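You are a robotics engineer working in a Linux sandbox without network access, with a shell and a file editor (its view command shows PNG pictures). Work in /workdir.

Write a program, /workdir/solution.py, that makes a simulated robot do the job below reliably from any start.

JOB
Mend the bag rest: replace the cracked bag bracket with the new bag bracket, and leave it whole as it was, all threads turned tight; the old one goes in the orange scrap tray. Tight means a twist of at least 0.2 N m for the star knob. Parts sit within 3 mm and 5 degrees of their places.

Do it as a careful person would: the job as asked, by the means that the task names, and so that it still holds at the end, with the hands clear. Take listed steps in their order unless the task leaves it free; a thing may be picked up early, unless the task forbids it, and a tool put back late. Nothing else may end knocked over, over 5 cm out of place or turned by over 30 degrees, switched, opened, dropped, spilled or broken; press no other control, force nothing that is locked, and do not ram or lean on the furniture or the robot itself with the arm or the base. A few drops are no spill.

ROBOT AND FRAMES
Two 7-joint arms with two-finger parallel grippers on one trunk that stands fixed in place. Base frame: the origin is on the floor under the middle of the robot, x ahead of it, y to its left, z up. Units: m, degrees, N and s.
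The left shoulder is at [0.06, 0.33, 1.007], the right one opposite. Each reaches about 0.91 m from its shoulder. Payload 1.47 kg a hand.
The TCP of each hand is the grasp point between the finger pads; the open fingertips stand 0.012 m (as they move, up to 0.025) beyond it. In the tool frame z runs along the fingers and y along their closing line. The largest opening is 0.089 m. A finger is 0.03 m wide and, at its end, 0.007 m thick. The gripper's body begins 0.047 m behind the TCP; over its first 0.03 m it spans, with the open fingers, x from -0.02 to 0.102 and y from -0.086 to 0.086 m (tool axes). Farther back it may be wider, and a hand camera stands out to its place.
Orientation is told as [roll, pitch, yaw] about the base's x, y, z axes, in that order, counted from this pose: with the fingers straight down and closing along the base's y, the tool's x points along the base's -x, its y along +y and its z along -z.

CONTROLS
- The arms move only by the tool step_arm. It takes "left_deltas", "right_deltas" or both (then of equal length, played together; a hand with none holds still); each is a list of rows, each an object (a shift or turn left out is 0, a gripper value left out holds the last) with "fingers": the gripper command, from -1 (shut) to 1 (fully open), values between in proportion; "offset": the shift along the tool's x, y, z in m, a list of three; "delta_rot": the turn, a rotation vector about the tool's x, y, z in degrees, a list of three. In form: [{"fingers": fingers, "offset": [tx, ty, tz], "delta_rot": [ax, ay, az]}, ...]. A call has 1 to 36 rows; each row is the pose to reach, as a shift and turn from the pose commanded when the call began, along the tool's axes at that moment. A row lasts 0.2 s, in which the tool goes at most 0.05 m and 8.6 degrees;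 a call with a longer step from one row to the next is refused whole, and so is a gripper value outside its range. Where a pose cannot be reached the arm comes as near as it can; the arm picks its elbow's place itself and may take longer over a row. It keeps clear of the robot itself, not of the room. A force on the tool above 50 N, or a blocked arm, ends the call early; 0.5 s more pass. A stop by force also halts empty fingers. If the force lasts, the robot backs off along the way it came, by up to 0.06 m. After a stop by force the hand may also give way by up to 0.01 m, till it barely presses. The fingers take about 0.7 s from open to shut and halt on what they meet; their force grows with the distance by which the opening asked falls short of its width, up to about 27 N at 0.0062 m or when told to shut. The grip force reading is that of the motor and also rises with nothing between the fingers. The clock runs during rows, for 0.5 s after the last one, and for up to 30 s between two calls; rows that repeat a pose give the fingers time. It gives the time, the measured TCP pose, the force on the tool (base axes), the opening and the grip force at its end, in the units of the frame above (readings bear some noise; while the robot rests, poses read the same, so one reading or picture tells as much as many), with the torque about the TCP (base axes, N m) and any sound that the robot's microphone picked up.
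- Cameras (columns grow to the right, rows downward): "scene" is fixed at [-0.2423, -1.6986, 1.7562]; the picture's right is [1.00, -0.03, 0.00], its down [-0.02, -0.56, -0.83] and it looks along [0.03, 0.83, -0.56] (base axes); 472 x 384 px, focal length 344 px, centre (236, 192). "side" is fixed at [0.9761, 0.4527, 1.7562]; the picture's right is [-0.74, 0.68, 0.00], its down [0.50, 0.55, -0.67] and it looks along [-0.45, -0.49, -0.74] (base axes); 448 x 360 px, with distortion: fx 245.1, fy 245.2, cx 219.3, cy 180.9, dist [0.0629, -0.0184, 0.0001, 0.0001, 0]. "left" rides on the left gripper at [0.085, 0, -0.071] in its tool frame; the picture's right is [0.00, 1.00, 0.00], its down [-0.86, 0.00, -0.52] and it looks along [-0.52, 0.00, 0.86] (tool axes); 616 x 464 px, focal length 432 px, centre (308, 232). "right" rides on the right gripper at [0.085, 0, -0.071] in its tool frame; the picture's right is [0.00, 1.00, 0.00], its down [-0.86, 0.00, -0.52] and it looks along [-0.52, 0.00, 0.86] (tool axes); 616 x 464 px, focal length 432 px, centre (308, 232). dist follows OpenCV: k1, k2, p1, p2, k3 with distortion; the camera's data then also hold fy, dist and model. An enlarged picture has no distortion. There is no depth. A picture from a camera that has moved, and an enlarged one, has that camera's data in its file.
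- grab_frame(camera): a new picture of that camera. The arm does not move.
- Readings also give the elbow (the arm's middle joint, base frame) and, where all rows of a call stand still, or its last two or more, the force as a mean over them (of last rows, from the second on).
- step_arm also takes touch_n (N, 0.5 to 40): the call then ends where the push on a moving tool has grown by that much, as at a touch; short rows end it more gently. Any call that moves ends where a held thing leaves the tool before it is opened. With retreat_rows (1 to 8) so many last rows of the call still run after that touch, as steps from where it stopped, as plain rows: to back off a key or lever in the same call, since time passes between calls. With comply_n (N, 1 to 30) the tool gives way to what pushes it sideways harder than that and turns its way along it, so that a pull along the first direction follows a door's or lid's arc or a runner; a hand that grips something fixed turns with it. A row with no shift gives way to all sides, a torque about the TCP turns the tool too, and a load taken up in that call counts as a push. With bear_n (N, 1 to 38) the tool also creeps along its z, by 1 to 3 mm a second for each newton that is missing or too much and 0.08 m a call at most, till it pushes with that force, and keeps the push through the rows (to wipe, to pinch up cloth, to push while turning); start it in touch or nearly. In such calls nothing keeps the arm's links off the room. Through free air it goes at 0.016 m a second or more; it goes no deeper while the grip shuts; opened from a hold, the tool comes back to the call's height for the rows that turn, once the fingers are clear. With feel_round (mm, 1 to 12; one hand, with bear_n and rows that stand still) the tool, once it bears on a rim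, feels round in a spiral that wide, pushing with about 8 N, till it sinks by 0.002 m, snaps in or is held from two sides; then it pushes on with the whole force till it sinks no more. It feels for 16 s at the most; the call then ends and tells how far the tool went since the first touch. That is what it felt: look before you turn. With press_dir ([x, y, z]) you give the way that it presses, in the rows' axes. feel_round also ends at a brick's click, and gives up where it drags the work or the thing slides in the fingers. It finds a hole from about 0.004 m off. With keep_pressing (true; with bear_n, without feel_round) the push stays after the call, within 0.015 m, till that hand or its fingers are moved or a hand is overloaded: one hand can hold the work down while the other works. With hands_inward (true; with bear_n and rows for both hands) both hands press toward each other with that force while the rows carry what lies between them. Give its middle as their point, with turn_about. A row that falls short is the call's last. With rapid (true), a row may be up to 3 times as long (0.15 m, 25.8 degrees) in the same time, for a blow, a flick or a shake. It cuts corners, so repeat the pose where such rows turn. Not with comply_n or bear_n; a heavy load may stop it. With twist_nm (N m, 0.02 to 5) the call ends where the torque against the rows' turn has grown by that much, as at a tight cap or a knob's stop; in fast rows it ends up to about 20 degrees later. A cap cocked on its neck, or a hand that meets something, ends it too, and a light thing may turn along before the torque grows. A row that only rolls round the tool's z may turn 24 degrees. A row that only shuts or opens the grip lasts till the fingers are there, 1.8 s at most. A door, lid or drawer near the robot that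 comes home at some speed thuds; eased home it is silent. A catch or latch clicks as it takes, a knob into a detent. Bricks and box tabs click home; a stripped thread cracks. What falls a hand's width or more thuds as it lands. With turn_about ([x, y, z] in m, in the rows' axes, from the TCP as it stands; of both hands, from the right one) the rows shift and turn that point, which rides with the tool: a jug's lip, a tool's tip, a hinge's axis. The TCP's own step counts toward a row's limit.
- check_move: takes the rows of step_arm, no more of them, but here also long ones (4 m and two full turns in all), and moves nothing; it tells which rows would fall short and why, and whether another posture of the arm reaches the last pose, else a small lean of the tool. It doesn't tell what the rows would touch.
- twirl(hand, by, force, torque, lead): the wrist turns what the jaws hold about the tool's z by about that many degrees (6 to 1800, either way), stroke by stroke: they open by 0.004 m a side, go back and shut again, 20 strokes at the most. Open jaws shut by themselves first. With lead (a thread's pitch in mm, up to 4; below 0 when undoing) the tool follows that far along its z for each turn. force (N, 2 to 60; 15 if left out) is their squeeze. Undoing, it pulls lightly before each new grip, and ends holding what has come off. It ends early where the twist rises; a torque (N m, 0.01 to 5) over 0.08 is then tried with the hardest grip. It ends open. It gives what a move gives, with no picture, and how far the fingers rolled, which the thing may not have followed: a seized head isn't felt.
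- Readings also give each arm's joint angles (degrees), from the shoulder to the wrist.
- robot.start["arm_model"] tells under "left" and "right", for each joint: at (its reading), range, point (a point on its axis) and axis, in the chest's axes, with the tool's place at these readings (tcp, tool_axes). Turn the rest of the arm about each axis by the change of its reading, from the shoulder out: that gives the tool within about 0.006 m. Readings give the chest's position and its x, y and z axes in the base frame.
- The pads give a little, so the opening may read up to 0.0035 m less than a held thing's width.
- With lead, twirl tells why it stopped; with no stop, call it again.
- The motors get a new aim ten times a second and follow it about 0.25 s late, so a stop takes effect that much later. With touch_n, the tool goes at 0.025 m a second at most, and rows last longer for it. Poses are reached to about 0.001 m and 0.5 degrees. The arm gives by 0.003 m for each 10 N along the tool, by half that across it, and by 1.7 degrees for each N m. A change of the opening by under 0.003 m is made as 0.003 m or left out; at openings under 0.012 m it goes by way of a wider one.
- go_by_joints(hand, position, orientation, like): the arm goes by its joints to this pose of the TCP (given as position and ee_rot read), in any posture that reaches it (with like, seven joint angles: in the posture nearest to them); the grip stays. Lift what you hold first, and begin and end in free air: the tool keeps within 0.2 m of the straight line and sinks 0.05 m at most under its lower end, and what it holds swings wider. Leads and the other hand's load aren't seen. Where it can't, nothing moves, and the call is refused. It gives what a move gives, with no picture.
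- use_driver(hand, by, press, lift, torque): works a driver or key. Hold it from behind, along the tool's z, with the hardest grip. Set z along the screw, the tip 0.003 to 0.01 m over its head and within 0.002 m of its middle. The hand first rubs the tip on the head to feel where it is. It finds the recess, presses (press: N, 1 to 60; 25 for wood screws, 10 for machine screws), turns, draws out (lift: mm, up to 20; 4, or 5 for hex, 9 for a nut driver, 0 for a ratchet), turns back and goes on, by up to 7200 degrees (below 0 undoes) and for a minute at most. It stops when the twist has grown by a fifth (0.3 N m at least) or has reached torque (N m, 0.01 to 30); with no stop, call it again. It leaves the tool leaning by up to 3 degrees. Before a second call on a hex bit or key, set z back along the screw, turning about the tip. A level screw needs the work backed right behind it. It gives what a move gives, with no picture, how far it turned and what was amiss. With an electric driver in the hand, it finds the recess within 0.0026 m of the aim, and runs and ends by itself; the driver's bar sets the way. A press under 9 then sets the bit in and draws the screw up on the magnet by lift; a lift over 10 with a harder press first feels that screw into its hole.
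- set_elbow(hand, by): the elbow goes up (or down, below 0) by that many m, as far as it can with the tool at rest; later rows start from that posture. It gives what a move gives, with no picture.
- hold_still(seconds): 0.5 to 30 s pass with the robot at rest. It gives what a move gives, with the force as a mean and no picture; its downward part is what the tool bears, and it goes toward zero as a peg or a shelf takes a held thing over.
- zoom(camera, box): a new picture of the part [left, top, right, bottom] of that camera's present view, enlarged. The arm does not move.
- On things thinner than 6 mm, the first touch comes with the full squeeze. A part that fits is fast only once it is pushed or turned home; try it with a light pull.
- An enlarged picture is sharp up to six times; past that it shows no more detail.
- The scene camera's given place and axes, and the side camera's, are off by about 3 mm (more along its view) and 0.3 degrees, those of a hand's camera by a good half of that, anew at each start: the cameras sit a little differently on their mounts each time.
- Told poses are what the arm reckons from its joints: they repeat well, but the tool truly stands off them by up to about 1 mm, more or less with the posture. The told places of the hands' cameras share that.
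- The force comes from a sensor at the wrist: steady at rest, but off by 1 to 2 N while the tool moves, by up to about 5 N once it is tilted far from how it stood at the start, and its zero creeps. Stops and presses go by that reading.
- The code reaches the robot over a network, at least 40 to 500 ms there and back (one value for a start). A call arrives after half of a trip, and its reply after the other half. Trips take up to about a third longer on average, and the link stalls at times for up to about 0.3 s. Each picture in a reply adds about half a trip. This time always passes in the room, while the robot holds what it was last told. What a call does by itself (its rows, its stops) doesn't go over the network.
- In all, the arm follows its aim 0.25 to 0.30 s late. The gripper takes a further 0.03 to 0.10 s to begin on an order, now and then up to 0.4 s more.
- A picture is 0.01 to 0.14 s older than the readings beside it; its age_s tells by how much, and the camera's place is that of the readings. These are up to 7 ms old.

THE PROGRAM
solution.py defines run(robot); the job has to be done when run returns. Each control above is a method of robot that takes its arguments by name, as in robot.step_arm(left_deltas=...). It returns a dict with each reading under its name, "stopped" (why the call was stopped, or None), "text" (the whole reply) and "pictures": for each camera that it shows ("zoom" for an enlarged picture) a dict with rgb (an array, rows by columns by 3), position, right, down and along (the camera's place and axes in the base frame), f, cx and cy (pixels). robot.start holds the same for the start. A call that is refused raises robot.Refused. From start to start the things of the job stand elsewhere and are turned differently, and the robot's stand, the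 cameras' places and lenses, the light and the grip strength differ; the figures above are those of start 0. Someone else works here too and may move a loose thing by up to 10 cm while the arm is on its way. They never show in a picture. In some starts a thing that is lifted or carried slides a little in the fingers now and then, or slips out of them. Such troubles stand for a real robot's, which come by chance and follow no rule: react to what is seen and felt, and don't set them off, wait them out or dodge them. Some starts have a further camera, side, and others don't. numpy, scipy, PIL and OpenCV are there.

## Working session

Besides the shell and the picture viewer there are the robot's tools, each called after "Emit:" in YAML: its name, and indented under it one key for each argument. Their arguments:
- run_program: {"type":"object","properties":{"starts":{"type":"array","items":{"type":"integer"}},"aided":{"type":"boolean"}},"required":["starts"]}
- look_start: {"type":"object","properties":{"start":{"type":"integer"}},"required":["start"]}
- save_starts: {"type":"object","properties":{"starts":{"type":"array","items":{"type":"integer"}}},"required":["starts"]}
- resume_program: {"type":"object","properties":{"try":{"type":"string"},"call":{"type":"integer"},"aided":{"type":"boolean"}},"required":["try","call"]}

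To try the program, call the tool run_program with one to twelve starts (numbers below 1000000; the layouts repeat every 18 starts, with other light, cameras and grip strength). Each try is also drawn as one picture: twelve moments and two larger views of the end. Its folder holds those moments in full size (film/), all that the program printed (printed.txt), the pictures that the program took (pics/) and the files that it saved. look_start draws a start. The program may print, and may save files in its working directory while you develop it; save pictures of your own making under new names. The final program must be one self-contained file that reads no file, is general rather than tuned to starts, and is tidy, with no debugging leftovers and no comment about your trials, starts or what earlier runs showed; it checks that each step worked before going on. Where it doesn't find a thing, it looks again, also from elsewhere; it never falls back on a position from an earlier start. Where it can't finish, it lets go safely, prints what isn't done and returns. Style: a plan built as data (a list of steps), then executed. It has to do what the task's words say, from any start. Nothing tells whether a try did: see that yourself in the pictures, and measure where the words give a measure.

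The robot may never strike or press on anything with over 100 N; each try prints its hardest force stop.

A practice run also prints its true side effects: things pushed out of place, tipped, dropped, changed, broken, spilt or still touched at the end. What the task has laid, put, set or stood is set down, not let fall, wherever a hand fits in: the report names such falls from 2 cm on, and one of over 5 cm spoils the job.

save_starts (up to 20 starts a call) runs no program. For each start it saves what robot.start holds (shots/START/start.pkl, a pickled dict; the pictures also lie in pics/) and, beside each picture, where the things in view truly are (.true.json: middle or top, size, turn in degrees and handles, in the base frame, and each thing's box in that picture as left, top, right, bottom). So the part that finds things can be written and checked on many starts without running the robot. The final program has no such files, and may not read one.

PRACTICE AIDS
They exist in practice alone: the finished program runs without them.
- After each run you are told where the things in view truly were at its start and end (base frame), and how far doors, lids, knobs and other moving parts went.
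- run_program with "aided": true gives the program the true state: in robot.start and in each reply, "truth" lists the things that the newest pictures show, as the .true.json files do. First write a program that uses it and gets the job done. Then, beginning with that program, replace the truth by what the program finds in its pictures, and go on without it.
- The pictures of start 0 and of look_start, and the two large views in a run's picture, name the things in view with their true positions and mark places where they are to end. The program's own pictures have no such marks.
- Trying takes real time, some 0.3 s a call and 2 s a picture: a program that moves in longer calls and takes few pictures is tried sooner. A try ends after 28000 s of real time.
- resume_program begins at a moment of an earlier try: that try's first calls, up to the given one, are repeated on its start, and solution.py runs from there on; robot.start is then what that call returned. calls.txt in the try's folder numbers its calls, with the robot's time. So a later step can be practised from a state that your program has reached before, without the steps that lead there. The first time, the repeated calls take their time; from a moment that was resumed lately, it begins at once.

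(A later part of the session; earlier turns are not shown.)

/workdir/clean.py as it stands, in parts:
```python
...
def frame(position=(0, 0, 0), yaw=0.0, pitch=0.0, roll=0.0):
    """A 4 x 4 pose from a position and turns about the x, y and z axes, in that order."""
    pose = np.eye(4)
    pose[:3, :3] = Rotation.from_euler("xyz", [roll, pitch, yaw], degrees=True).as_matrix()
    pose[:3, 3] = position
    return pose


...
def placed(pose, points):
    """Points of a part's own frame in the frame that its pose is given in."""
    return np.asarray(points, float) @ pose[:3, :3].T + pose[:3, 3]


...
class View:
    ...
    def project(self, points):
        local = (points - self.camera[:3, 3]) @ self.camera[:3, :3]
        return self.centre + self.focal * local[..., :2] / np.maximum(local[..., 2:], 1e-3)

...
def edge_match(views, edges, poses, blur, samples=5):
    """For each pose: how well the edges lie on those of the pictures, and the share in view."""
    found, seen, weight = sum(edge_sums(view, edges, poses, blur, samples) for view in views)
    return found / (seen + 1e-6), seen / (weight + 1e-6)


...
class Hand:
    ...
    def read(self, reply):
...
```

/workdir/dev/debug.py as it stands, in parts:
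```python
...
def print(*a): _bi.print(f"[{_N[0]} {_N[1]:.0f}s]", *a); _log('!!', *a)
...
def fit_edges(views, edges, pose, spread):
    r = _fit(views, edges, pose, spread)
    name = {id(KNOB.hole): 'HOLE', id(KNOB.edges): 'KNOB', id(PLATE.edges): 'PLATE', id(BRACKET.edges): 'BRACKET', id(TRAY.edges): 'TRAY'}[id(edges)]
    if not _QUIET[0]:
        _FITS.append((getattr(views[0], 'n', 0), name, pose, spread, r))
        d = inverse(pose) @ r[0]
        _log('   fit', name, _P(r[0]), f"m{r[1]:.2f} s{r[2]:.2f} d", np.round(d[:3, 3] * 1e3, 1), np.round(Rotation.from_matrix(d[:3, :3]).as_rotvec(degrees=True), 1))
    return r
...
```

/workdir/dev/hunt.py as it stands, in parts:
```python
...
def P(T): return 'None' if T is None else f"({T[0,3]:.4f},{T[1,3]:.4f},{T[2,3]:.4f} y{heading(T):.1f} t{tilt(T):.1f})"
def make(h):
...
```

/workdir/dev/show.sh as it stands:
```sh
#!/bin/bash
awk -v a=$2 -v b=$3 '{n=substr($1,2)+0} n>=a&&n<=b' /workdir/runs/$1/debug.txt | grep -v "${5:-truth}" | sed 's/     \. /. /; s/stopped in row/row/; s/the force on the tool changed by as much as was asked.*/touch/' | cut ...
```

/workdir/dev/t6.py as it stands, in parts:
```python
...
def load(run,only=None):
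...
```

```bash
cd /workdir && grep -n "FAKED\|INDUCED\|!!\|left the tool" runs/025_start62/debug.txt | cut -c1-200; dev/show.sh 025_start62 112 136 220 | head -70
```

```text
137:[80 208s] INDUCED DROP ('clamp plate', 'lift off the clamp plate') 4 12
139:[81 210s] !! Trouble (lift off the clamp plate): the clamp plate left the fingers
194:[117 312s] FAKED MOVE scrap tray (0.7074,0.0933,0.7390 y171.8 t0.0) (0.7036,0.0711,0.7390 y155.5 t0.0)
220:[132 378s] INDUCED DROP ('cracked bracket', 'lay the cracked bracket in the scrap tray') 2 9
222:[133 380s] !! Trouble (lay the cracked bracket in the scrap tray): the cracked bracket left the fingers
340:[178 511s] !! Trouble (lay the cracked bracket in the scrap tray): the cracked bracket is not to be seen
457:[222 644s] !! Trouble (lay the cracked bracket in the scrap tray): the cracked bracket is not to be seen
574:[266 776s] !! Trouble (lay the cracked bracket in the scrap tray): the cracked bracket is not to be seen
691:[310 909s] !! Trouble (lay the cracked bracket in the scrap tray): the cracked bracket is not to be seen
696:[312 913s] !! Not done: lay the cracked bracket in the scrap tray; fit the new bracket; put the clamp plate back; screw the first knob tight; screw the second knob tight
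699:[313 916s] !! cpu 214
[112 304s] . r step 18  [0.5874, 0.0181, 0.9584] [-0.2, -0.2, -99.6] F [-0.3, -0.3, 0.1] Tz 0.01 w 0.0887 g 0 j 29,34,7,72,-4,75,-45  
[114 308s] . r step 18  [0.6186, -0.0352, 0.9588] [-0.1, -0.2, 160.8] F [-0.7, -0.4, 0.2] Tz 0.0 w 0.0887 g 0 j 36,34,-12,72,7,75,43  
[116 312s] . r step 18  [0.5613, -0.0562, 0.9589] [0.1, -0.1, 60.5] F [-0.5, -0.4, 0.0] Tz 0.0 w 0.0887 g 0 j 51,22,-27,92,11,68,141  
[117 312s]    search 4 282222 17.1s ['(0.5798,-0.0227,0.7387 y59.0 t1.8) m0.72 s1.00', '(0.4944,0.0939,0.7534 y89.9 t85.9) m0.41 s0.85', '(0.4942,0.0812,0.7541 y89.9 t86.0) m0.40 s0.89']
[117 312s]  < sight_fallen clamp plate _ _ -> (0.5798,-0.0227,0.7387 y59.0 t1.8)
[117 312s]  < leave right (0.5806,-0.0216,0.7459 y60.0 t35.1) -> None
[117 312s]  < set_down right -> None
[117 312s] == lay the cracked bracket in the scrap tray
[117 312s] FAKED MOVE scrap tray (0.7074,0.0933,0.7390 y171.8 t0.0) (0.7036,0.0711,0.7390 y155.5 t0.0)
[117 312s]  < choose_grip cracked bracket tray -> (right (0.0000,0.0000,0.0333 y-0.0 t150.0))
[118 349s] . r step 26  [0.656, -0.1462, 0.9036] [-0.1, 23.9, -131.8] F [-0.5, -0.6, -0.4] Tz 0.0 w 0.0561 g 0 j 9,21,6,108,21,33,-50  
[119 351s] . r step 8  [0.68, -0.1693, 0.89] [-0.3, 29.9, -90.3] F [-0.7, -0.6, 0.0] Tz -0.04 w 0.0561 g 0 j -7,36,16,85,24,59,-96  
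[120 353s] . r step 9 {'touch_n': 4} [0.6797, -0.1513, 0.8593] [-0.3, 29.9, -90.3] F [-0.7, -0.4, 0.3] Tz -0.04 w 0.0561 g 0 j -5,39,17,86,24,54,-96  
[121 357s] . r step 13 {'touch_n': 4} [0.6804, -0.1253, 0.8136] [0.1, 29.9, -90.1] F [-0.8, -0.6, 0.3] Tz -0.05 w 0.0561 g 0 j -3,44,17,87,24,48,-96  
[122 358s] . r step 1  [0.6805, -0.1253, 0.8137] [0.1, 29.9, -90.1] F [-0.8, -0.5, 0.3] Tz -0.05 w 0.0561 g 0 j -3,44,17,87,24,48,-96  
[123 359s] . r step 1  [0.6798, -0.1246, 0.8146] [0.1, 29.9, -90.1] F [-0.5, -0.6, 0.0] Tz -0.02 w 0.0561 g 0 j -3,44,17,87,24,48,-96  
[124 360s] . r step 1  [0.6797, -0.1247, 0.8146] [0.1, 29.9, -90.1] F [-0.6, -0.6, 0.2] Tz -0.02 w 0.0561 g 0 j -3,44,17,87,24,48,-96  
[125 361s] . r step 1  [0.6801, -0.1254, 0.8146] [0.2, 29.9, -90.1] F [-0.1, -0.5, 1.6] Tz -0.06 w 0.036 g 28 j -3,44,17,87,24,48,-96  
[126 364s] . r step 9 {'touch_n': 12} [0.6797, -0.1258, 0.8579] [0.2, 29.9, -90.1] F [-0.6, -0.2, -1.1] Tz -0.03 w 0.036 g 28 j -2,39,16,86,25,53,-95  
[126 364s]  < pick_up cracked bracket tray -> right
[127 368s] . r step 20  [0.7035, 0.071, 0.8186] [-0.3, 29.9, 155.4] F [-0.8, -0.5, -0.9] Tz 0.05 w 0.036 g 28 j 60,69,-44,55,17,52,60  
[127 368s]  < carry right tray -> (0.7036,0.0711,0.7431 y-24.5 t0.2)
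[128 368s]    fit BRACKET (0.7049,0.0702,0.7835 y-24.7 t2.6) m0.64 s0.29 d [ 1.5 -0.3 -1.5] [-0.  -2.6 -0.3]
[128 368s]    fit BRACKET (0.7050,0.0701,0.7830 y-24.7 t3.1) m0.64 s0.29 d [ 1.6 -0.3 -2.1] [ 0.  -3.1 -0.3]
[128 368s]  < check_grip right -> True
[129 368s]    fit TRAY (0.7031,0.0711,0.7390 y153.3 t0.0) m0.05 s0.23 d [0.4 0.2 0. ] [ 0.   0.  -2.2]
[130 375s] . r step 26  [0.5723, -0.2174, 1.0601] [-0.1, 5.4, -35.3] F [-0.9, -0.5, -0.8] Tz 0.0 w 0.036 g 28 j 17,13,-7,85,5,86,-136  
[131 378s] . r step 7  [0.5447, -0.2773, 1.1106] [0.0, -0.1, -0.1] F [-0.8, -0.2, -0.9] Tz 0.0 w 0.036 g 27 j 13,2,-7,90,0,87,-174  
[132 378s]    fit TRAY (0.7049,0.0729,0.7390 y171.5 t0.0) m0.40 s0.47 d [-0.5 -2.1  0. ] [ 0.  0. 16.]
[132 378s]    search 1 684 0.5s ['(0.7091,0.0963,0.7390 y172.1 t0.0) m0.59 s0.37', '(0.7093,0.0963,0.7390 y172.1 t0.0) m0.59 s0.37', '(0.7088,0.0963,0.7390 y-7.6 t0.0) m0.58 s0.37']
[132 378s]  < sight scrap tray _ -> None
[132 378s] INDUCED DROP ('cracked bracket', 'lay the cracked bracket in the scrap tray') 2 9
[133 380s] . r step 4  [0.5747, -0.3055, 1.095] [0.0, 0.1, -3.0] F [-0.8, -0.4, 0.3] Tz 0.0 w 0.0483 g 0 j 10,8,-9,86,1,86,-175  heard: thud, thud, thud
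[133 380s] !! Trouble (lay the cracked bracket in the scrap tray): the cracked bracket left the fingers
[133 380s] == let go safely
[134 382s] . r hold 0 {'seconds': 0.5} [0.5747, -0.3055, 1.095] [0.0, 0.1, -3.0] F [-0.7, -0.5, 0.2] Tz 0.0 w 0.0483 g 0 j 10,8,-9,86,1,86,-175  
[135 382s] . r hold 0 {'seconds': 0.5} [0.5747, -0.3055, 1.0951] [0.0, 0.1, -3.0] F [-0.7, -0.6, 0.3] Tz 0.0 w 0.0483 g 0 j 10,8,-9,86,1,86,-175  
[135 382s]  < recover -> None
[135 382s] == lay the cracked bracket in the scrap tray
[136 386s] . r step 15  [0.5555, -0.2875, 0.9592] [-0.2, 0.1, -27.5] F [-0.9, -0.5, 0.6] Tz 0.0 w 0.0884 g 0 j 12,6,-7,111,1,63,-148  
```

```bash
cd /workdir && for s in 55 57 60 63 68; do echo "--- $s"; grep "FAKED\|INDUCED\|!!\|left the tool" runs/025_start$s/debug.txt | cut -c1-190 | head -24; done
```

```text
--- 55
[80 223s] INDUCED DROP ('clamp plate', 'lift off the clamp plate') 1 19
[81 225s] !! Trouble (lift off the clamp plate): the clamp plate left the fingers
[91 246s] FAKED MOVE scrap tray (0.7146,0.0637,0.7395 y172.2 t0.0) (0.7435,0.0838,0.7395 y-166.0 t0.0)
[104 315s]      . r step 26  [0.6845, 0.0247, 0.8665] [-0.2, 24.4, -160.2] F [0.5, 0.2, -0.8] Tz 0.01 w 0.0 g 15 j 33,39,-4,87,-4,30,14 STOP stopped in row 26 (right hand): the held thing le
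[105 316s] !! Trouble (lay the cracked bracket in the scrap tray): the cracked bracket left the fingers
[152 460s] !! Trouble (lay the cracked bracket in the scrap tray): the cracked bracket is not to be seen
[196 599s] !! Trouble (lay the cracked bracket in the scrap tray): the cracked bracket is not to be seen
[241 738s] !! Trouble (lay the cracked bracket in the scrap tray): the cracked bracket is not to be seen
[285 875s] !! Trouble (lay the cracked bracket in the scrap tray): the cracked bracket is not to be seen
[287 879s] !! Not done: lay the cracked bracket in the scrap tray; fit the new bracket; put the clamp plate back; screw the first knob tight; screw the second knob tight
[288 882s] !! cpu 268
--- 57
[56 142s] INDUCED DROP ('first knob', 'unscrew the first knob') 4 11
[57 144s] !! Trouble (unscrew the first knob): the first knob left the fingers
[144 351s] INDUCED DROP ('cracked bracket', 'lay the cracked bracket in the scrap tray') 3 16
[145 353s] !! Trouble (lay the cracked bracket in the scrap tray): the cracked bracket left the fingers
[171 438s] !! Trouble (lay the cracked bracket in the scrap tray): nothing bears the cracked bracket
[172 440s] !! Trouble (let go safely): this grip does not bring the cracked bracket to the bench
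[173 441s] !! Trouble (let go safely): this grip does not bring the cracked bracket to the bench
[174 442s] !! Trouble (let go safely): this grip does not bring the cracked bracket to the bench
[175 443s] !! Trouble (let go safely): this grip does not bring the cracked bracket to the bench
[176 444s] !! Trouble (let go safely): this grip does not bring the cracked bracket to the bench
[182 454s] !! Trouble (lay the cracked bracket in the scrap tray): nothing bears the cracked bracket
[183 455s] !! Trouble (let go safely): this grip does not bring the cracked bracket to the bench
[184 456s] !! Trouble (let go safely): this grip does not bring the cracked bracket to the bench
[185 458s] !! Trouble (let go safely): this grip does not bring the cracked bracket to the bench
[186 459s] !! Trouble (let go safely): this grip does not bring the cracked bracket to the bench
[187 460s] !! Trouble (let go safely): this grip does not bring the cracked bracket to the bench
[193 470s] !! Trouble (lay the cracked bracket in the scrap tray): nothing bears the cracked bracket
[194 471s] !! Trouble (let go safely): this grip does not bring the cracked bracket to the bench
[195 472s] !! Trouble (let go safely): this grip does not bring the cracked bracket to the bench
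[196 474s] !! Trouble (let go safely): this grip does not bring the cracked bracket to the bench
[197 475s] !! Trouble (let go safely): this grip does not bring the cracked bracket to the bench
[198 476s] !! Trouble (let go safely): this grip does not bring the cracked bracket to the bench
[204 486s] !! Trouble (lay the cracked bracket in the scrap tray): nothing bears the cracked bracket
[205 487s] !! Trouble (let go safely): this grip does not bring the cracked bracket to the bench
--- 60
[85 232s] INDUCED DROP ('second knob', 'unscrew the second knob') 1 14
[86 234s] !! Trouble (unscrew the second knob): the second knob left the fingers
[120 308s] FAKED MOVE scrap tray (0.6681,0.1990,0.7381 y1.6 t0.0) (0.7354,0.1824,0.7381 y7.1 t0.0)
[132 336s] INDUCED DROP ('cracked bracket', 'lay the cracked bracket in the scrap tray') 1 31
[133 338s] !! Trouble (lay the cracked bracket in the scrap tray): the cracked bracket left the fingers
[177 474s] !! Trouble (lay the cracked bracket in the scrap tray): the cracked bracket is not to be seen
[220 608s] !! Trouble (lay the cracked bracket in the scrap tray): the cracked bracket is not to be seen
[264 742s] !! Trouble (lay the cracked bracket in the scrap tray): the cracked bracket is not to be seen
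[308 875s] !! Trouble (lay the cracked bracket in the scrap tray): the cracked bracket is not to be seen
[310 879s] !! Not done: lay the cracked bracket in the scrap tray; fit the new bracket; put the clamp plate back; screw the first knob tight; screw the second knob tight
[311 881s] !! cpu 227
--- 63
[44 108s] INDUCED DROP ('first knob', 'unscrew the first knob') 2 16
[45 110s] !! Trouble (unscrew the first knob): the first knob left the fingers
[64 156s] !! Trouble (unscrew the first knob): the fingers met something on their way round the first knob
[88 216s] !! Trouble (unscrew the first knob): the fingers met something on their way round the first knob
[112 276s] !! Trouble (unscrew the first knob): the fingers met something on their way round the first knob
[133 334s] !! Trouble (unscrew the first knob): the fingers met something on their way round the first knob
[137 339s] !! Not done: unscrew the first knob; unscrew the second knob; lift off the clamp plate; lay the cracked bracket in the scrap tray; fit the new bracket; put the clamp plate back; s
[138 346s] !! cpu 28
--- 68
[69 194s] INDUCED DROP ('second knob', 'unscrew the second knob') 4 11
[70 196s] !! Trouble (unscrew the second knob): the second knob left the fingers
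[86 234s] !! Trouble (unscrew the second knob): the fingers shut to 0.000 m, not on the second knob
[105 282s] !! Trouble (unscrew the second knob): the fingers shut to 0.019 m, not on the second knob
[137 357s] INDUCED DROP ('clamp plate', 'lift off the clamp plate') 2 17
[138 358s] !! Trouble (lift off the clamp plate): the clamp plate left the fingers
[164 444s] FAKED MOVE scrap tray (0.7400,0.0608,0.7387 y172.2 t0.0) (0.7561,0.0846,0.7387 y-166.6 t0.0)
[178 468s] INDUCED DROP ('cracked bracket', 'lay the cracked bracket in the scrap tray') 4 28
[179 472s] !! Trouble (lay the cracked bracket in the scrap tray): the cracked bracket left the fingers
[203 561s] !! Trouble (lay the cracked bracket in the scrap tray): the fingers met something on their way round the cracked bracket
[222 641s] !! Trouble (lay the cracked bracket in the scrap tray): the fingers met something on their way round the cracked bracket
[241 722s] !! Trouble (lay the cracked bracket in the scrap tray): the fingers met something on their way round the cracked bracket
[260 802s] !! Trouble (lay the cracked bracket in the scrap tray): the fingers met something on their way round the cracked bracket
[264 808s] !! Not done: lay the cracked bracket in the scrap tray; fit the new bracket; put the clamp plate back; screw the first knob tight; screw the second knob tight
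[265 813s] !! cpu 206
```

```bash
cd /workdir && cat dev/hunt.py dev/t6.py dev/ed.py dev/resume.py; dev/show.sh 025_start55 112 122 330 xx | cut -c1-330; dev/show.sh 025_start60 133 146 330 xx | grep -v '\] \. '
```

```text
"""offline replay of the multi-view searches: python dev/hunt.py RUN [index...]"""
import sys,time
exec(open('dev/t6.py').read())
exec(open('clean.py').read())
NAMES={'first knob':'star knob','second knob':'star knob','clamp plate':'clamp plate','cracked bracket':'cracked bag bracket','new bracket':'new bag bracket'}
def P(T): return 'None' if T is None else f"({T[0,3]:.4f},{T[1,3]:.4f},{T[2,3]:.4f} y{heading(T):.1f} t{tilt(T):.1f})"
def make(h):
    job=Job.__new__(Job); job.rest=h['rest']
    parts={'first knob':KNOB,'second knob':KNOB,'clamp plate':PLATE,'cracked bracket':BRACKET,'new bracket':BRACKET,'scrap tray':TRAY}
    job.things={n:Thing(n,parts[n],pose=p) for n,p in h['poses'].items()}
    job.tray=job.things['scrap tray']
    b=job.bench=Bench.__new__(Bench); b.rest=job.rest; b.things=list(job.things.values()); b.top=job.rest[2,3]; b.corner=h['corner']; b.ground=h['ground']; b.front=h['front']
    b.cells=b.corner+b.CELL*np.moveaxis(np.indices((150,260))+0.5,0,-1)
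    studs=[ring(0.003,STUD_TOP,4)+(x,0,0) for x in (-STUD_PITCH/2,STUD_PITCH/2)]
    b.fixed=[placed(job.rest,p) for p in (REST_FOOT.points,REST_BAR.points,*studs)]
    return job
_s=search_edges
def search_edges(*a):
    r=_s(*a); print('     ',len(a[2]),[f"{P(p)} m{m:.2f} s{s:.2f}" for p,m,s in r[:2]]); return r
_r=right_way_up
def right_way_up(views,pose):
    both=np.array([pose,turned_over(KNOB,pose)]); f,s,_=sum(edge_sums(v,KNOB.foot,both,0.0004,5) for v in views); print('      foot',np.round(f/(s+1e-6),2),np.round(s)); return _r(views,pose)
if __name__=='__main__':
    run_=sys.argv[1]; H=pickle.load(open(f'runs/{run_}/hunts.pkl','rb'))
    for k in map(int,sys.argv[2:]) if sys.argv[2:] else range(len(H)):
        h=H[k]; V={v.n:v for v in load(run_,h['ns'])}; job=make(h); th=job.things[h['name']]; th.lost=True; t=time.process_time()
        r=job.sight_fallen(th,h.get('near',th.pose[:3,3]),[V[n] for n in h['ns']])
        tr=[(np.round(x['centre'],3).tolist(),round(x['yaw']),x['tilt']) for x in h['truth'] or [] if x['name']==NAMES[h['name']]]
        print(k,h['ns'][-1],h['name'],P(r),'was',P(h['found']),'truth',tr,f"{time.process_time()-t:.0f}s", 'way', np.round(job.bench.way_out(th),3) if r is not None and setattr(th,'pose',r) is None else '')
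exec(open('dev/t1.py').read())
def load(run,only=None):
    M,F=pickle.load(open(f'runs/{run}/meta.pkl','rb'))
    files=sorted(f for f in glob.glob(f'runs/{run}/pics/*.png') if '/000_' not in f)
    out=[]; files=files[len(files)-len(M):]
    for m,f in zip(M,files):
        if only is not None and m['n'] not in only: continue
        j=json.load(open(f[:-3]+'json')); p={k:np.array(v) if isinstance(v,list) else v for k,v in j.items()}
        p['rgb']=cv2.imread(f)[:,:,::-1].copy()
        v=View(p,m['tool'],m['width'],m['err']); v.n=m['n']; v.meta=m; v.file=f; v.fits=[x for x in F if x[0]==m['n']]
        t=m['truth']; v.truth=t or []
        out.append(v)
    return out
PARTS=dict(KNOB=KNOB,PLATE=PLATE,BRACKET=BRACKET,TRAY=TRAY)
def true_pose(t): return frame((*t['centre'][:2],t['centre'][2]-t['size'][2]/2),t['yaw'])
def sub(f,a,b,n=1):
    s=open(f).read(); assert s.count(a)==n,(f,a,s.count(a)); open(f,'w').write(s.replace(a,b))
def between(f,a,b,new):
    s=open(f).read(); assert s.count(a)==1,(f,a,s.count(a)); i=s.index(a); k=s.index(b,i+1); open(f,'w').write(s[:i]+new+s[k:])
A,B,v,h,e,j=('/workdir/src/'+n+'.py' for n in ('a_head','b_parts','c_vision','d_hand','e_bench','f_job'))
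"""python dev/resume.py RUN hunt_index step_number [last_step] -> solution.py that goes on from a lost part"""
import sys,pickle,subprocess,base64,zlib
run,k,step=sys.argv[1],int(sys.argv[2]),int(sys.argv[3]); last=int(sys.argv[4]) if len(sys.argv)>4 else 99
subprocess.run(['./build.sh'])
h=pickle.load(open(f'runs/{run}/hunts.pkl','rb'))[k]; M,_=pickle.load(open(f'runs/{run}/meta.pkl','rb'))
hands={m['side']:(m['rest'],m['err']) for m in M if m['n']<=h['ns'][-1]}
import numpy as np
def plain(x): 
    if isinstance(x,np.ndarray): return x.tolist()
    if isinstance(x,dict): return {a:plain(b) for a,b in x.items()}
    if isinstance(x,(list,tuple)): return [plain(b) for b in x]
    if isinstance(x,np.generic): return x.item()
    return x
h.pop('truth'); blob=base64.b64encode(zlib.compress(repr(plain((h,hands))).encode())).decode()
open('solution.py','a').write(f'''
import base64 as _b, zlib as _z
_H,_HANDS=eval(_z.decompress(_b.b64decode({blob!r})).decode())
_init=Job.__init__
def _init2(self,robot):
    robot.start=dict(robot.start); robot.start['pictures']={{s:robot.grab_frame(camera=s)['pictures'][s] for s in ('left','right')}}
    _init(self,robot); self.rest=np.array(_H['rest']); self.middle=self.rest[1,3]
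    for n,p in _H['poses'].items():
        t=self.things[n]; t.pose=np.array(p); t.fitted=t.seat is not None and apart(t.pose,self.rest@t.seat)<0.004; t.lost=n==_H['name']
    b=self.bench=Bench.__new__(Bench); b.rest=self.rest; b.things=list(self.things.values()); b.top=self.rest[2,3]; b.corner=np.array(_H['corner']); b.ground=np.array(_H['ground']); b.front=_H['front']
    b.cells=b.corner+b.CELL*np.moveaxis(np.indices((150,260))+0.5,0,-1)
    b.fixed=[placed(self.rest,p) for p in (REST_FOOT.points,REST_BAR.points,*[ring(0.003,STUD_TOP,4)+(x,0,0) for x in (-STUD_PITCH/2,STUD_PITCH/2)])]
    for hand in self.hands:
        r,e=_HANDS[hand.side]; hand.rest=None if r is None else np.array(r); hand.camera_error=np.array(e)
        if r is not None and np.allclose(r,self.rest): self.fitter=hand
    self.recover()
Job.__init__=_init2
PLAN[:]=PLAN[{step}:{last}+1]
''')
[112 334s] . l step 21  [0.6427, 0.0198, 0.9601] [-0.1, 0.0, 3.6] F [0.2, 0.6, 0.1] Tz -0.01 w 0.0888 g 0 j 29,41,-2,59,2,80,-149  
[113 334s]    truth new(0.705,-0.345,0.740 y168 t0) plate(0.818,-0.113,0.744 y-102 t180) knob(0.633,-0.194,0.740 y-104 t0) knob(0.633,-0.124,0.740 y-156 t0) old(0.702,0.002,0.767 y-147 t179) tray(0.710,0.066,0.740 y-8 t0)
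[114 339s] . l step 18  [0.6536, 0.0041, 0.96] [-0.1, 0.1, 103.7] F [0.0, 0.7, 0.1] Tz -0.01 w 0.0888 g 0 j 37,49,-18,48,14,85,-53  
[115 339s]    truth new(0.705,-0.345,0.740 y168 t0) plate(0.818,-0.113,0.744 y-102 t180) knob(0.633,-0.194,0.740 y-104 t0) knob(0.633,-0.124,0.740 y-156 t0) old(0.702,0.002,0.767 y-147 t179) tray(0.710,0.066,0.740 y-8 t0)
[116 344s] . l step 18  [0.6798, 0.0563, 0.9598] [0.0, 0.1, -156.2] F [-0.1, 0.7, 0.4] Tz -0.01 w 0.0888 g 0 j 38,52,-34,47,26,87,38  
[117 344s]    truth new(0.705,-0.345,0.740 y168 t0) plate(0.818,-0.113,0.744 y-102 t180) knob(0.633,-0.194,0.740 y-104 t0) knob(0.633,-0.124,0.740 y-156 t0) old(0.702,0.002,0.767 y-147 t179) tray(0.710,0.066,0.740 y-8 t0)
[118 349s] . l step 18  [0.6603, 0.0557, 0.9601] [0.1, -0.1, -56.5] F [-0.2, 0.6, 1.0] Tz -0.02 w 0.0888 g 0 j 49,50,-49,58,36,85,133  
[119 349s]    truth new(0.705,-0.345,0.740 y168 t0) plate(0.818,-0.113,0.744 y-102 t180) knob(0.633,-0.194,0.740 y-104 t0) knob(0.633,-0.124,0.740 y-156 t0) old(0.702,0.002,0.767 y-147 t179) tray(0.710,0.066,0.740 y-8 t0)
[119 349s]    search 4 274561 25.3s ['(0.7002,0.0030,0.7936 y33.4 t175.6) m0.30 s0.96', '(0.7081,-0.1041,0.7977 y90.4 t68.2) m0.29 s0.64', '(0.7136,0.0156,0.7920 y30.7 t95.7) m0.26 s0.94']
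[119 349s]  < sight_fallen cracked bracket _ _ -> None
[120 380s] . l set_ 0 {'hand': 'left', 'by': 0.3} [0.6608, 0.0558, 0.9598] [0.1, -0.1, -56.6] F [0.1, 0.5, -0.2] Tz -0.01 w 0.0888 g 0 j 40,44,-29,58,20,82,139  left hand out of reach, approached as far as the arm can: row 1
[121 386s] . l step 26  [0.5957, 0.0781, 1.0434] [-0.1, 0.1, 134.3] F [-0.3, 0.4, 0.2] Tz -0.01 w 0.0888 g 0 j 27,24,-3,73,1,83,-21  
[122 391s] . l step 21  [0.545, 0.0949, 1.1104] [0.1, -0.1, -0.1] F [-0.2, 0.3, 0.4] Tz -0.02 w 0.0888 g 0 j 14,14,14,76,-4,90,-152  
[133 338s] !! Trouble (lay the cracked bracket in the scrap tray): the cracked bracket left the fingers
[133 338s] == let go safely
[137 344s]  < recover -> None
[137 344s] == lay the cracked bracket in the scrap tray
[139 350s]    truth new(0.572,-0.061,0.740 y-110 t0) plate(0.714,-0.212,0.740 y-120 t0) knob(0.612,-0.163,0.740 y-85 t0) knob(0.603,0.096,0.740 y-132 t0) old(0.728,0.183,0.783 y0 t12) tray(0.666,0.199,0.740 y2 t0)
[141 355s]    truth new(0.572,-0.061,0.740 y-110 t0) plate(0.714,-0.212,0.740 y-120 t0) knob(0.612,-0.163,0.740 y-85 t0) knob(0.603,0.096,0.740 y-132 t0) old(0.728,0.183,0.783 y0 t12) tray(0.666,0.199,0.740 y2 t0)
[143 359s]    truth new(0.572,-0.061,0.740 y-110 t0) plate(0.714,-0.212,0.740 y-120 t0) knob(0.612,-0.163,0.740 y-85 t0) knob(0.603,0.096,0.740 y-132 t0) old(0.728,0.183,0.783 y0 t12) tray(0.666,0.199,0.740 y2 t0)
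[145 364s]    truth new(0.572,-0.061,0.740 y-110 t0) plate(0.714,-0.212,0.740 y-120 t0) knob(0.612,-0.163,0.740 y-85 t0) knob(0.603,0.096,0.740 y-132 t0) old(0.728,0.183,0.783 y0 t12) tray(0.666,0.199,0.740 y2 t0)
[145 364s]    search 4 223192 21.5s ['(0.6232,0.1418,0.7510 y1.1 t114.4) m0.38 s0.81', '(0.6599,0.1428,0.7505 y1.6 t114.3) m0.36 s0.86', '(0.7083,0.1444,0.7513 y2.5 t114.4) m0.35 s0.96']
[145 364s]  < sight_fallen cracked bracket _ _ -> None
```

```bash
cd /workdir && cat dev/t1.py | head -50; cat mont.py; cat > dev/ov.py <<'EOF'
"""python dev/ov.py RUN hunt_idx x y z yaw pitch roll : refine a pose by hand and draw it"""
exec(open('dev/hunt.py').read().split("if __name__")[0])
run_=sys.argv[1]; H=pickle.load(open(f'runs/{run_}/hunts.pkl','rb')); h=H[int(sys.argv[2])]
V=load(run_,h['ns']); job=make(h); part=job.things[h['name']].part
x,y,z,yaw,pitch,roll=map(float,sys.argv[3:9]); pose=frame((x,y,z),yaw,pitch,roll)
for k in range(2):
    pose,m,s=fit_edges(V,part.edges,pose,(0.006,0.006,0.006,8,4,3)); print(P(pose),m,s,[np.round(edge_match([v],part.edges,pose[None],0.0004),2).ravel().tolist() for v in V])
ims=[]
for v in V:
    im=cv2.resize(v.raw[:,:,::-1],None,fx=1.5,fy=1.5)
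    for a,b in v.project(placed(pose,part.edges.ends))*1.5: cv2.line(im,tuple(a.round().astype(int)),tuple(b.round().astype(int)),(0,255,0),1)
    ims.append(im)
cv2.imwrite('/tmp/ov.png',np.vstack([np.hstack(ims[:2]),np.hstack(ims[2:4])]))
EOF
export OMP_NUM_THREADS=1; python - <<'EOF'
import pickle
for r in ('025_start55','025_start60'):
    print([(h['name'],h['ns'][-1]) for h in pickle.load(open(f'/workdir/runs/{r}/hunts.pkl','rb'))])
EOF
timeout 200 python dev/ov.py 025_start55 1 0.7002 0.003 0.7936 33.4 0 180
```

```text
import sys,time,pickle,json,glob; sys.path.insert(0,'dev')
exec(open('src/a_head.py').read()+open('src/b_parts.py').read()+open('src/c_vision.py').read())
from cam import pics
MOUNT=np.eye(4); MOUNT[:3]=np.column_stack([(0,1,0),(-.8555,0,-.5178),(-.5178,0,.8555),(0.085,0,-0.071)])
def view_of(p,w=0.089):
    T=np.eye(4); T[:3]=np.column_stack([p[k] for k in ("right","down","along","position")])
    return View(p,T@inverse(MOUNT),w,np.zeros(6))
def draw(v,fits,extra=None,g=0.6):
    im=(255*(v.raw/255.)**g).astype(np.uint8).copy()
    im[v.clear==0,2]=90
    if extra is not None: im[extra,1]=np.minimum(255,im[extra,1].astype(int)+60)
    for part,pose in fits:
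        for a,b in v.project(placed(pose,part.edges.ends)):
            cv2.line(im,tuple((a*16).astype(int)),tuple((b*16).astype(int)),(255,0,255),1,cv2.LINE_AA,4)
        if part is KNOB:
            cv2.polylines(im,[cv2.convexHull((v.project(placed(pose,KNOB.hull))*16).astype(np.int32))],True,(0,255,255),1,cv2.LINE_AA,4)
    return im
def save(ims,cols,out='/tmp/m.png',s=1):
    ims=[cv2.resize(i,None,fx=s,fy=s,interpolation=cv2.INTER_AREA) for i in ims]
    while len(ims)%cols: ims.append(ims[0]*0)
    cv2.imwrite(out,np.vstack([np.hstack(ims[i:i+cols]) for i in range(0,len(ims),cols)])[:,:,::-1])
def P(T): return f"({T[0,3]:.4f},{T[1,3]:.4f},{T[2,3]:.4f}) yaw {heading(T):.1f} tilt {tilt(T):.1f}"
import sys,cv2,numpy as np
def mont(files,cols,out,w=616,h=464):
    ims=[]
    for f in files:
        im=cv2.imread(f)
        if im is None: im=np.zeros((h,w,3),np.uint8)
        s=min(w/im.shape[1],h/im.shape[0]); im=cv2.resize(im,None,fx=s,fy=s,interpolation=cv2.INTER_AREA if s<1 else cv2.INTER_CUBIC)
        c=np.zeros((h,w,3),np.uint8); c[:im.shape[0],:im.shape[1]]=im[:h,:w]
        cv2.putText(c,'/'.join(f.split('/')[-3:]).replace('pics/',''),(4,14),0,0.5,(0,255,255),1)
        ims.append(c)
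    while len(ims)%cols: ims.append(np.zeros((h,w,3),np.uint8))
    cv2.imwrite(out,np.vstack([np.hstack(ims[i:i+cols]) for i in range(0,len(ims),cols)]))
if __name__=='__main__':
    out,cols,w,h=sys.argv[1],int(sys.argv[2]),int(sys.argv[3]),int(sys.argv[4])
    mont(sys.argv[5:],cols,out,w,h)
[('clamp plate', 91), ('cracked bracket', 119), ('cracked bracket', 164), ('cracked bracket', 208), ('cracked bracket', 253)]
[('second knob', 96), ('cracked bracket', 145), ('cracked bracket', 189), ('cracked bracket', 232), ('cracked bracket', 276)]
(0.7001,0.0030,0.7936 y33.5 t175.4) 0.29933020756196327 0.9556193863184206 [[0.2, 1.0], [0.25, 1.0], [0.41, 0.82], [0.35, 1.0]]
(0.7000,0.0030,0.7937 y33.5 t175.3) 0.29957734240949696 0.9556193863184206 [[0.2, 1.0], [0.25, 1.0], [0.41, 0.82], [0.35, 1.0]]
```

View /tmp/ov.png

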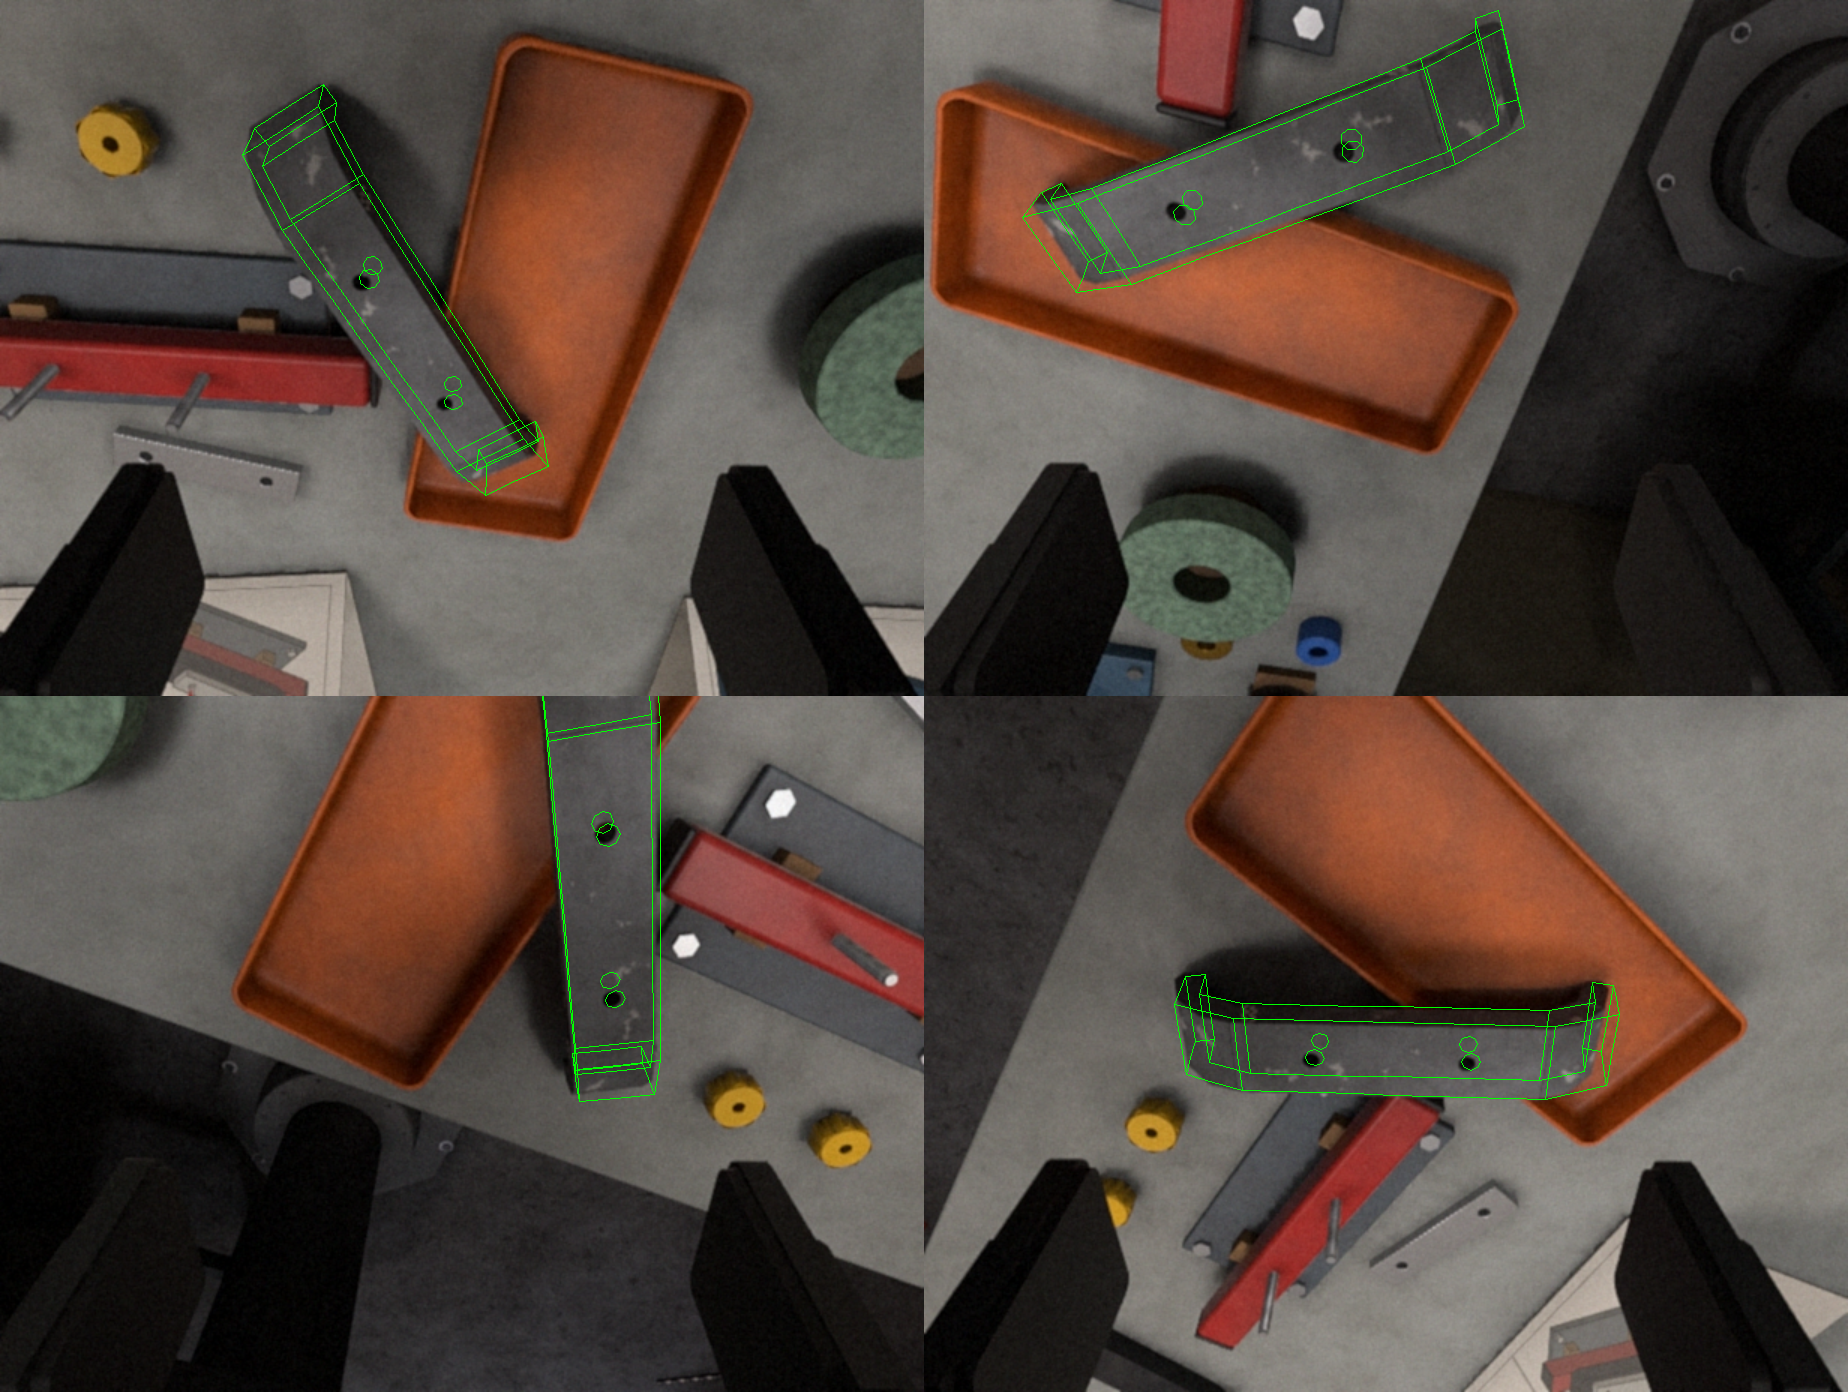

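```bash
cd /workdir && export OMP_NUM_THREADS=1; grep -A1 "calibrate" runs/025_start55/debug.txt runs/025_start60/debug.txt runs/025_start68/debug.txt | cut -c1-200; timeout 200 python dev/ov.py 025_start60 1 0.732 0.183 0.760 0 -12 0; python -c "
import cv2; im=cv2.imread('/tmp/ov.png'); cv2.imwrite('/tmp/ov.png',cv2.resize(im,None,fx=.7,fy=.7,interpolation=cv2.INTER_AREA))"
```

```text
runs/025_start55/debug.txt:[17 38s]  < calibrate right _ 0.0050 -> None
runs/025_start55/debug.txt-[17 38s]      rest (0.7305,-0.1259,0.7385 y90.1 t0.0) cam [-0.01 -1.88 -1.26  0.01 -0.03 -0.02] 8
--
runs/025_start55/debug.txt:[21 47s]  < calibrate right _ 0.0003 -> None
runs/025_start55/debug.txt-[21 47s]      rest (0.7305,-0.1259,0.7395 y90.1 t0.0) cam [-0.01 -1.4  -2.06  0.   -0.03 -0.02] 8
--
runs/025_start60/debug.txt:[17 32s]  < calibrate right _ 0.0050 -> None
runs/025_start60/debug.txt-[17 32s]      rest (0.6790,-0.0263,0.7384 y89.9 t0.0) cam [-1.81  2.    0.04 -0.06 -0.08 -0.02] 8
--
runs/025_start60/debug.txt:[21 40s]  < calibrate right _ 0.0003 -> None
runs/025_start60/debug.txt-[21 40s]      rest (0.6790,-0.0263,0.7381 y89.9 t0.0) cam [-1.81  1.84  0.3  -0.06 -0.08 -0.02] 8
--
runs/025_start60/debug.txt:[32 62s]  < calibrate left _ 0.0007 -> None
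runs/025_start60/debug.txt-[32 62s]      rest (0.6820,-0.0258,0.7383 y90.0 t0.0) cam [ 0.32 -0.25  4.39 -0.01  0.04  0.02] 8
--
runs/025_start68/debug.txt:[17 34s]  < calibrate right _ 0.0050 -> None
runs/025_start68/debug.txt-[17 34s]      rest (0.6803,-0.1245,0.7428 y90.0 t0.0) cam [ 1.21  0.63  0.53 -0.04  0.04  0.  ] 8
--
runs/025_start68/debug.txt:[21 44s]  < calibrate right _ 0.0003 -> None
runs/025_start68/debug.txt-[21 44s]      rest (0.6803,-0.1245,0.7387 y90.0 t0.0) cam [ 1.22 -1.3   3.84  0.01  0.04  0.  ] 8
(0.7361,0.1822,0.7567 y0.3 t12.2) 0.5737518836315972 0.9912549542680387 [[0.61, 1.0], [0.45, 1.0], [0.64, 0.97], [0.6, 1.0]]
(0.7361,0.1822,0.7568 y0.3 t12.2) 0.5737858698337952 0.9912838004515762 [[0.61, 1.0], [0.45, 1.0], [0.64, 0.97], [0.61, 1.0]]
```

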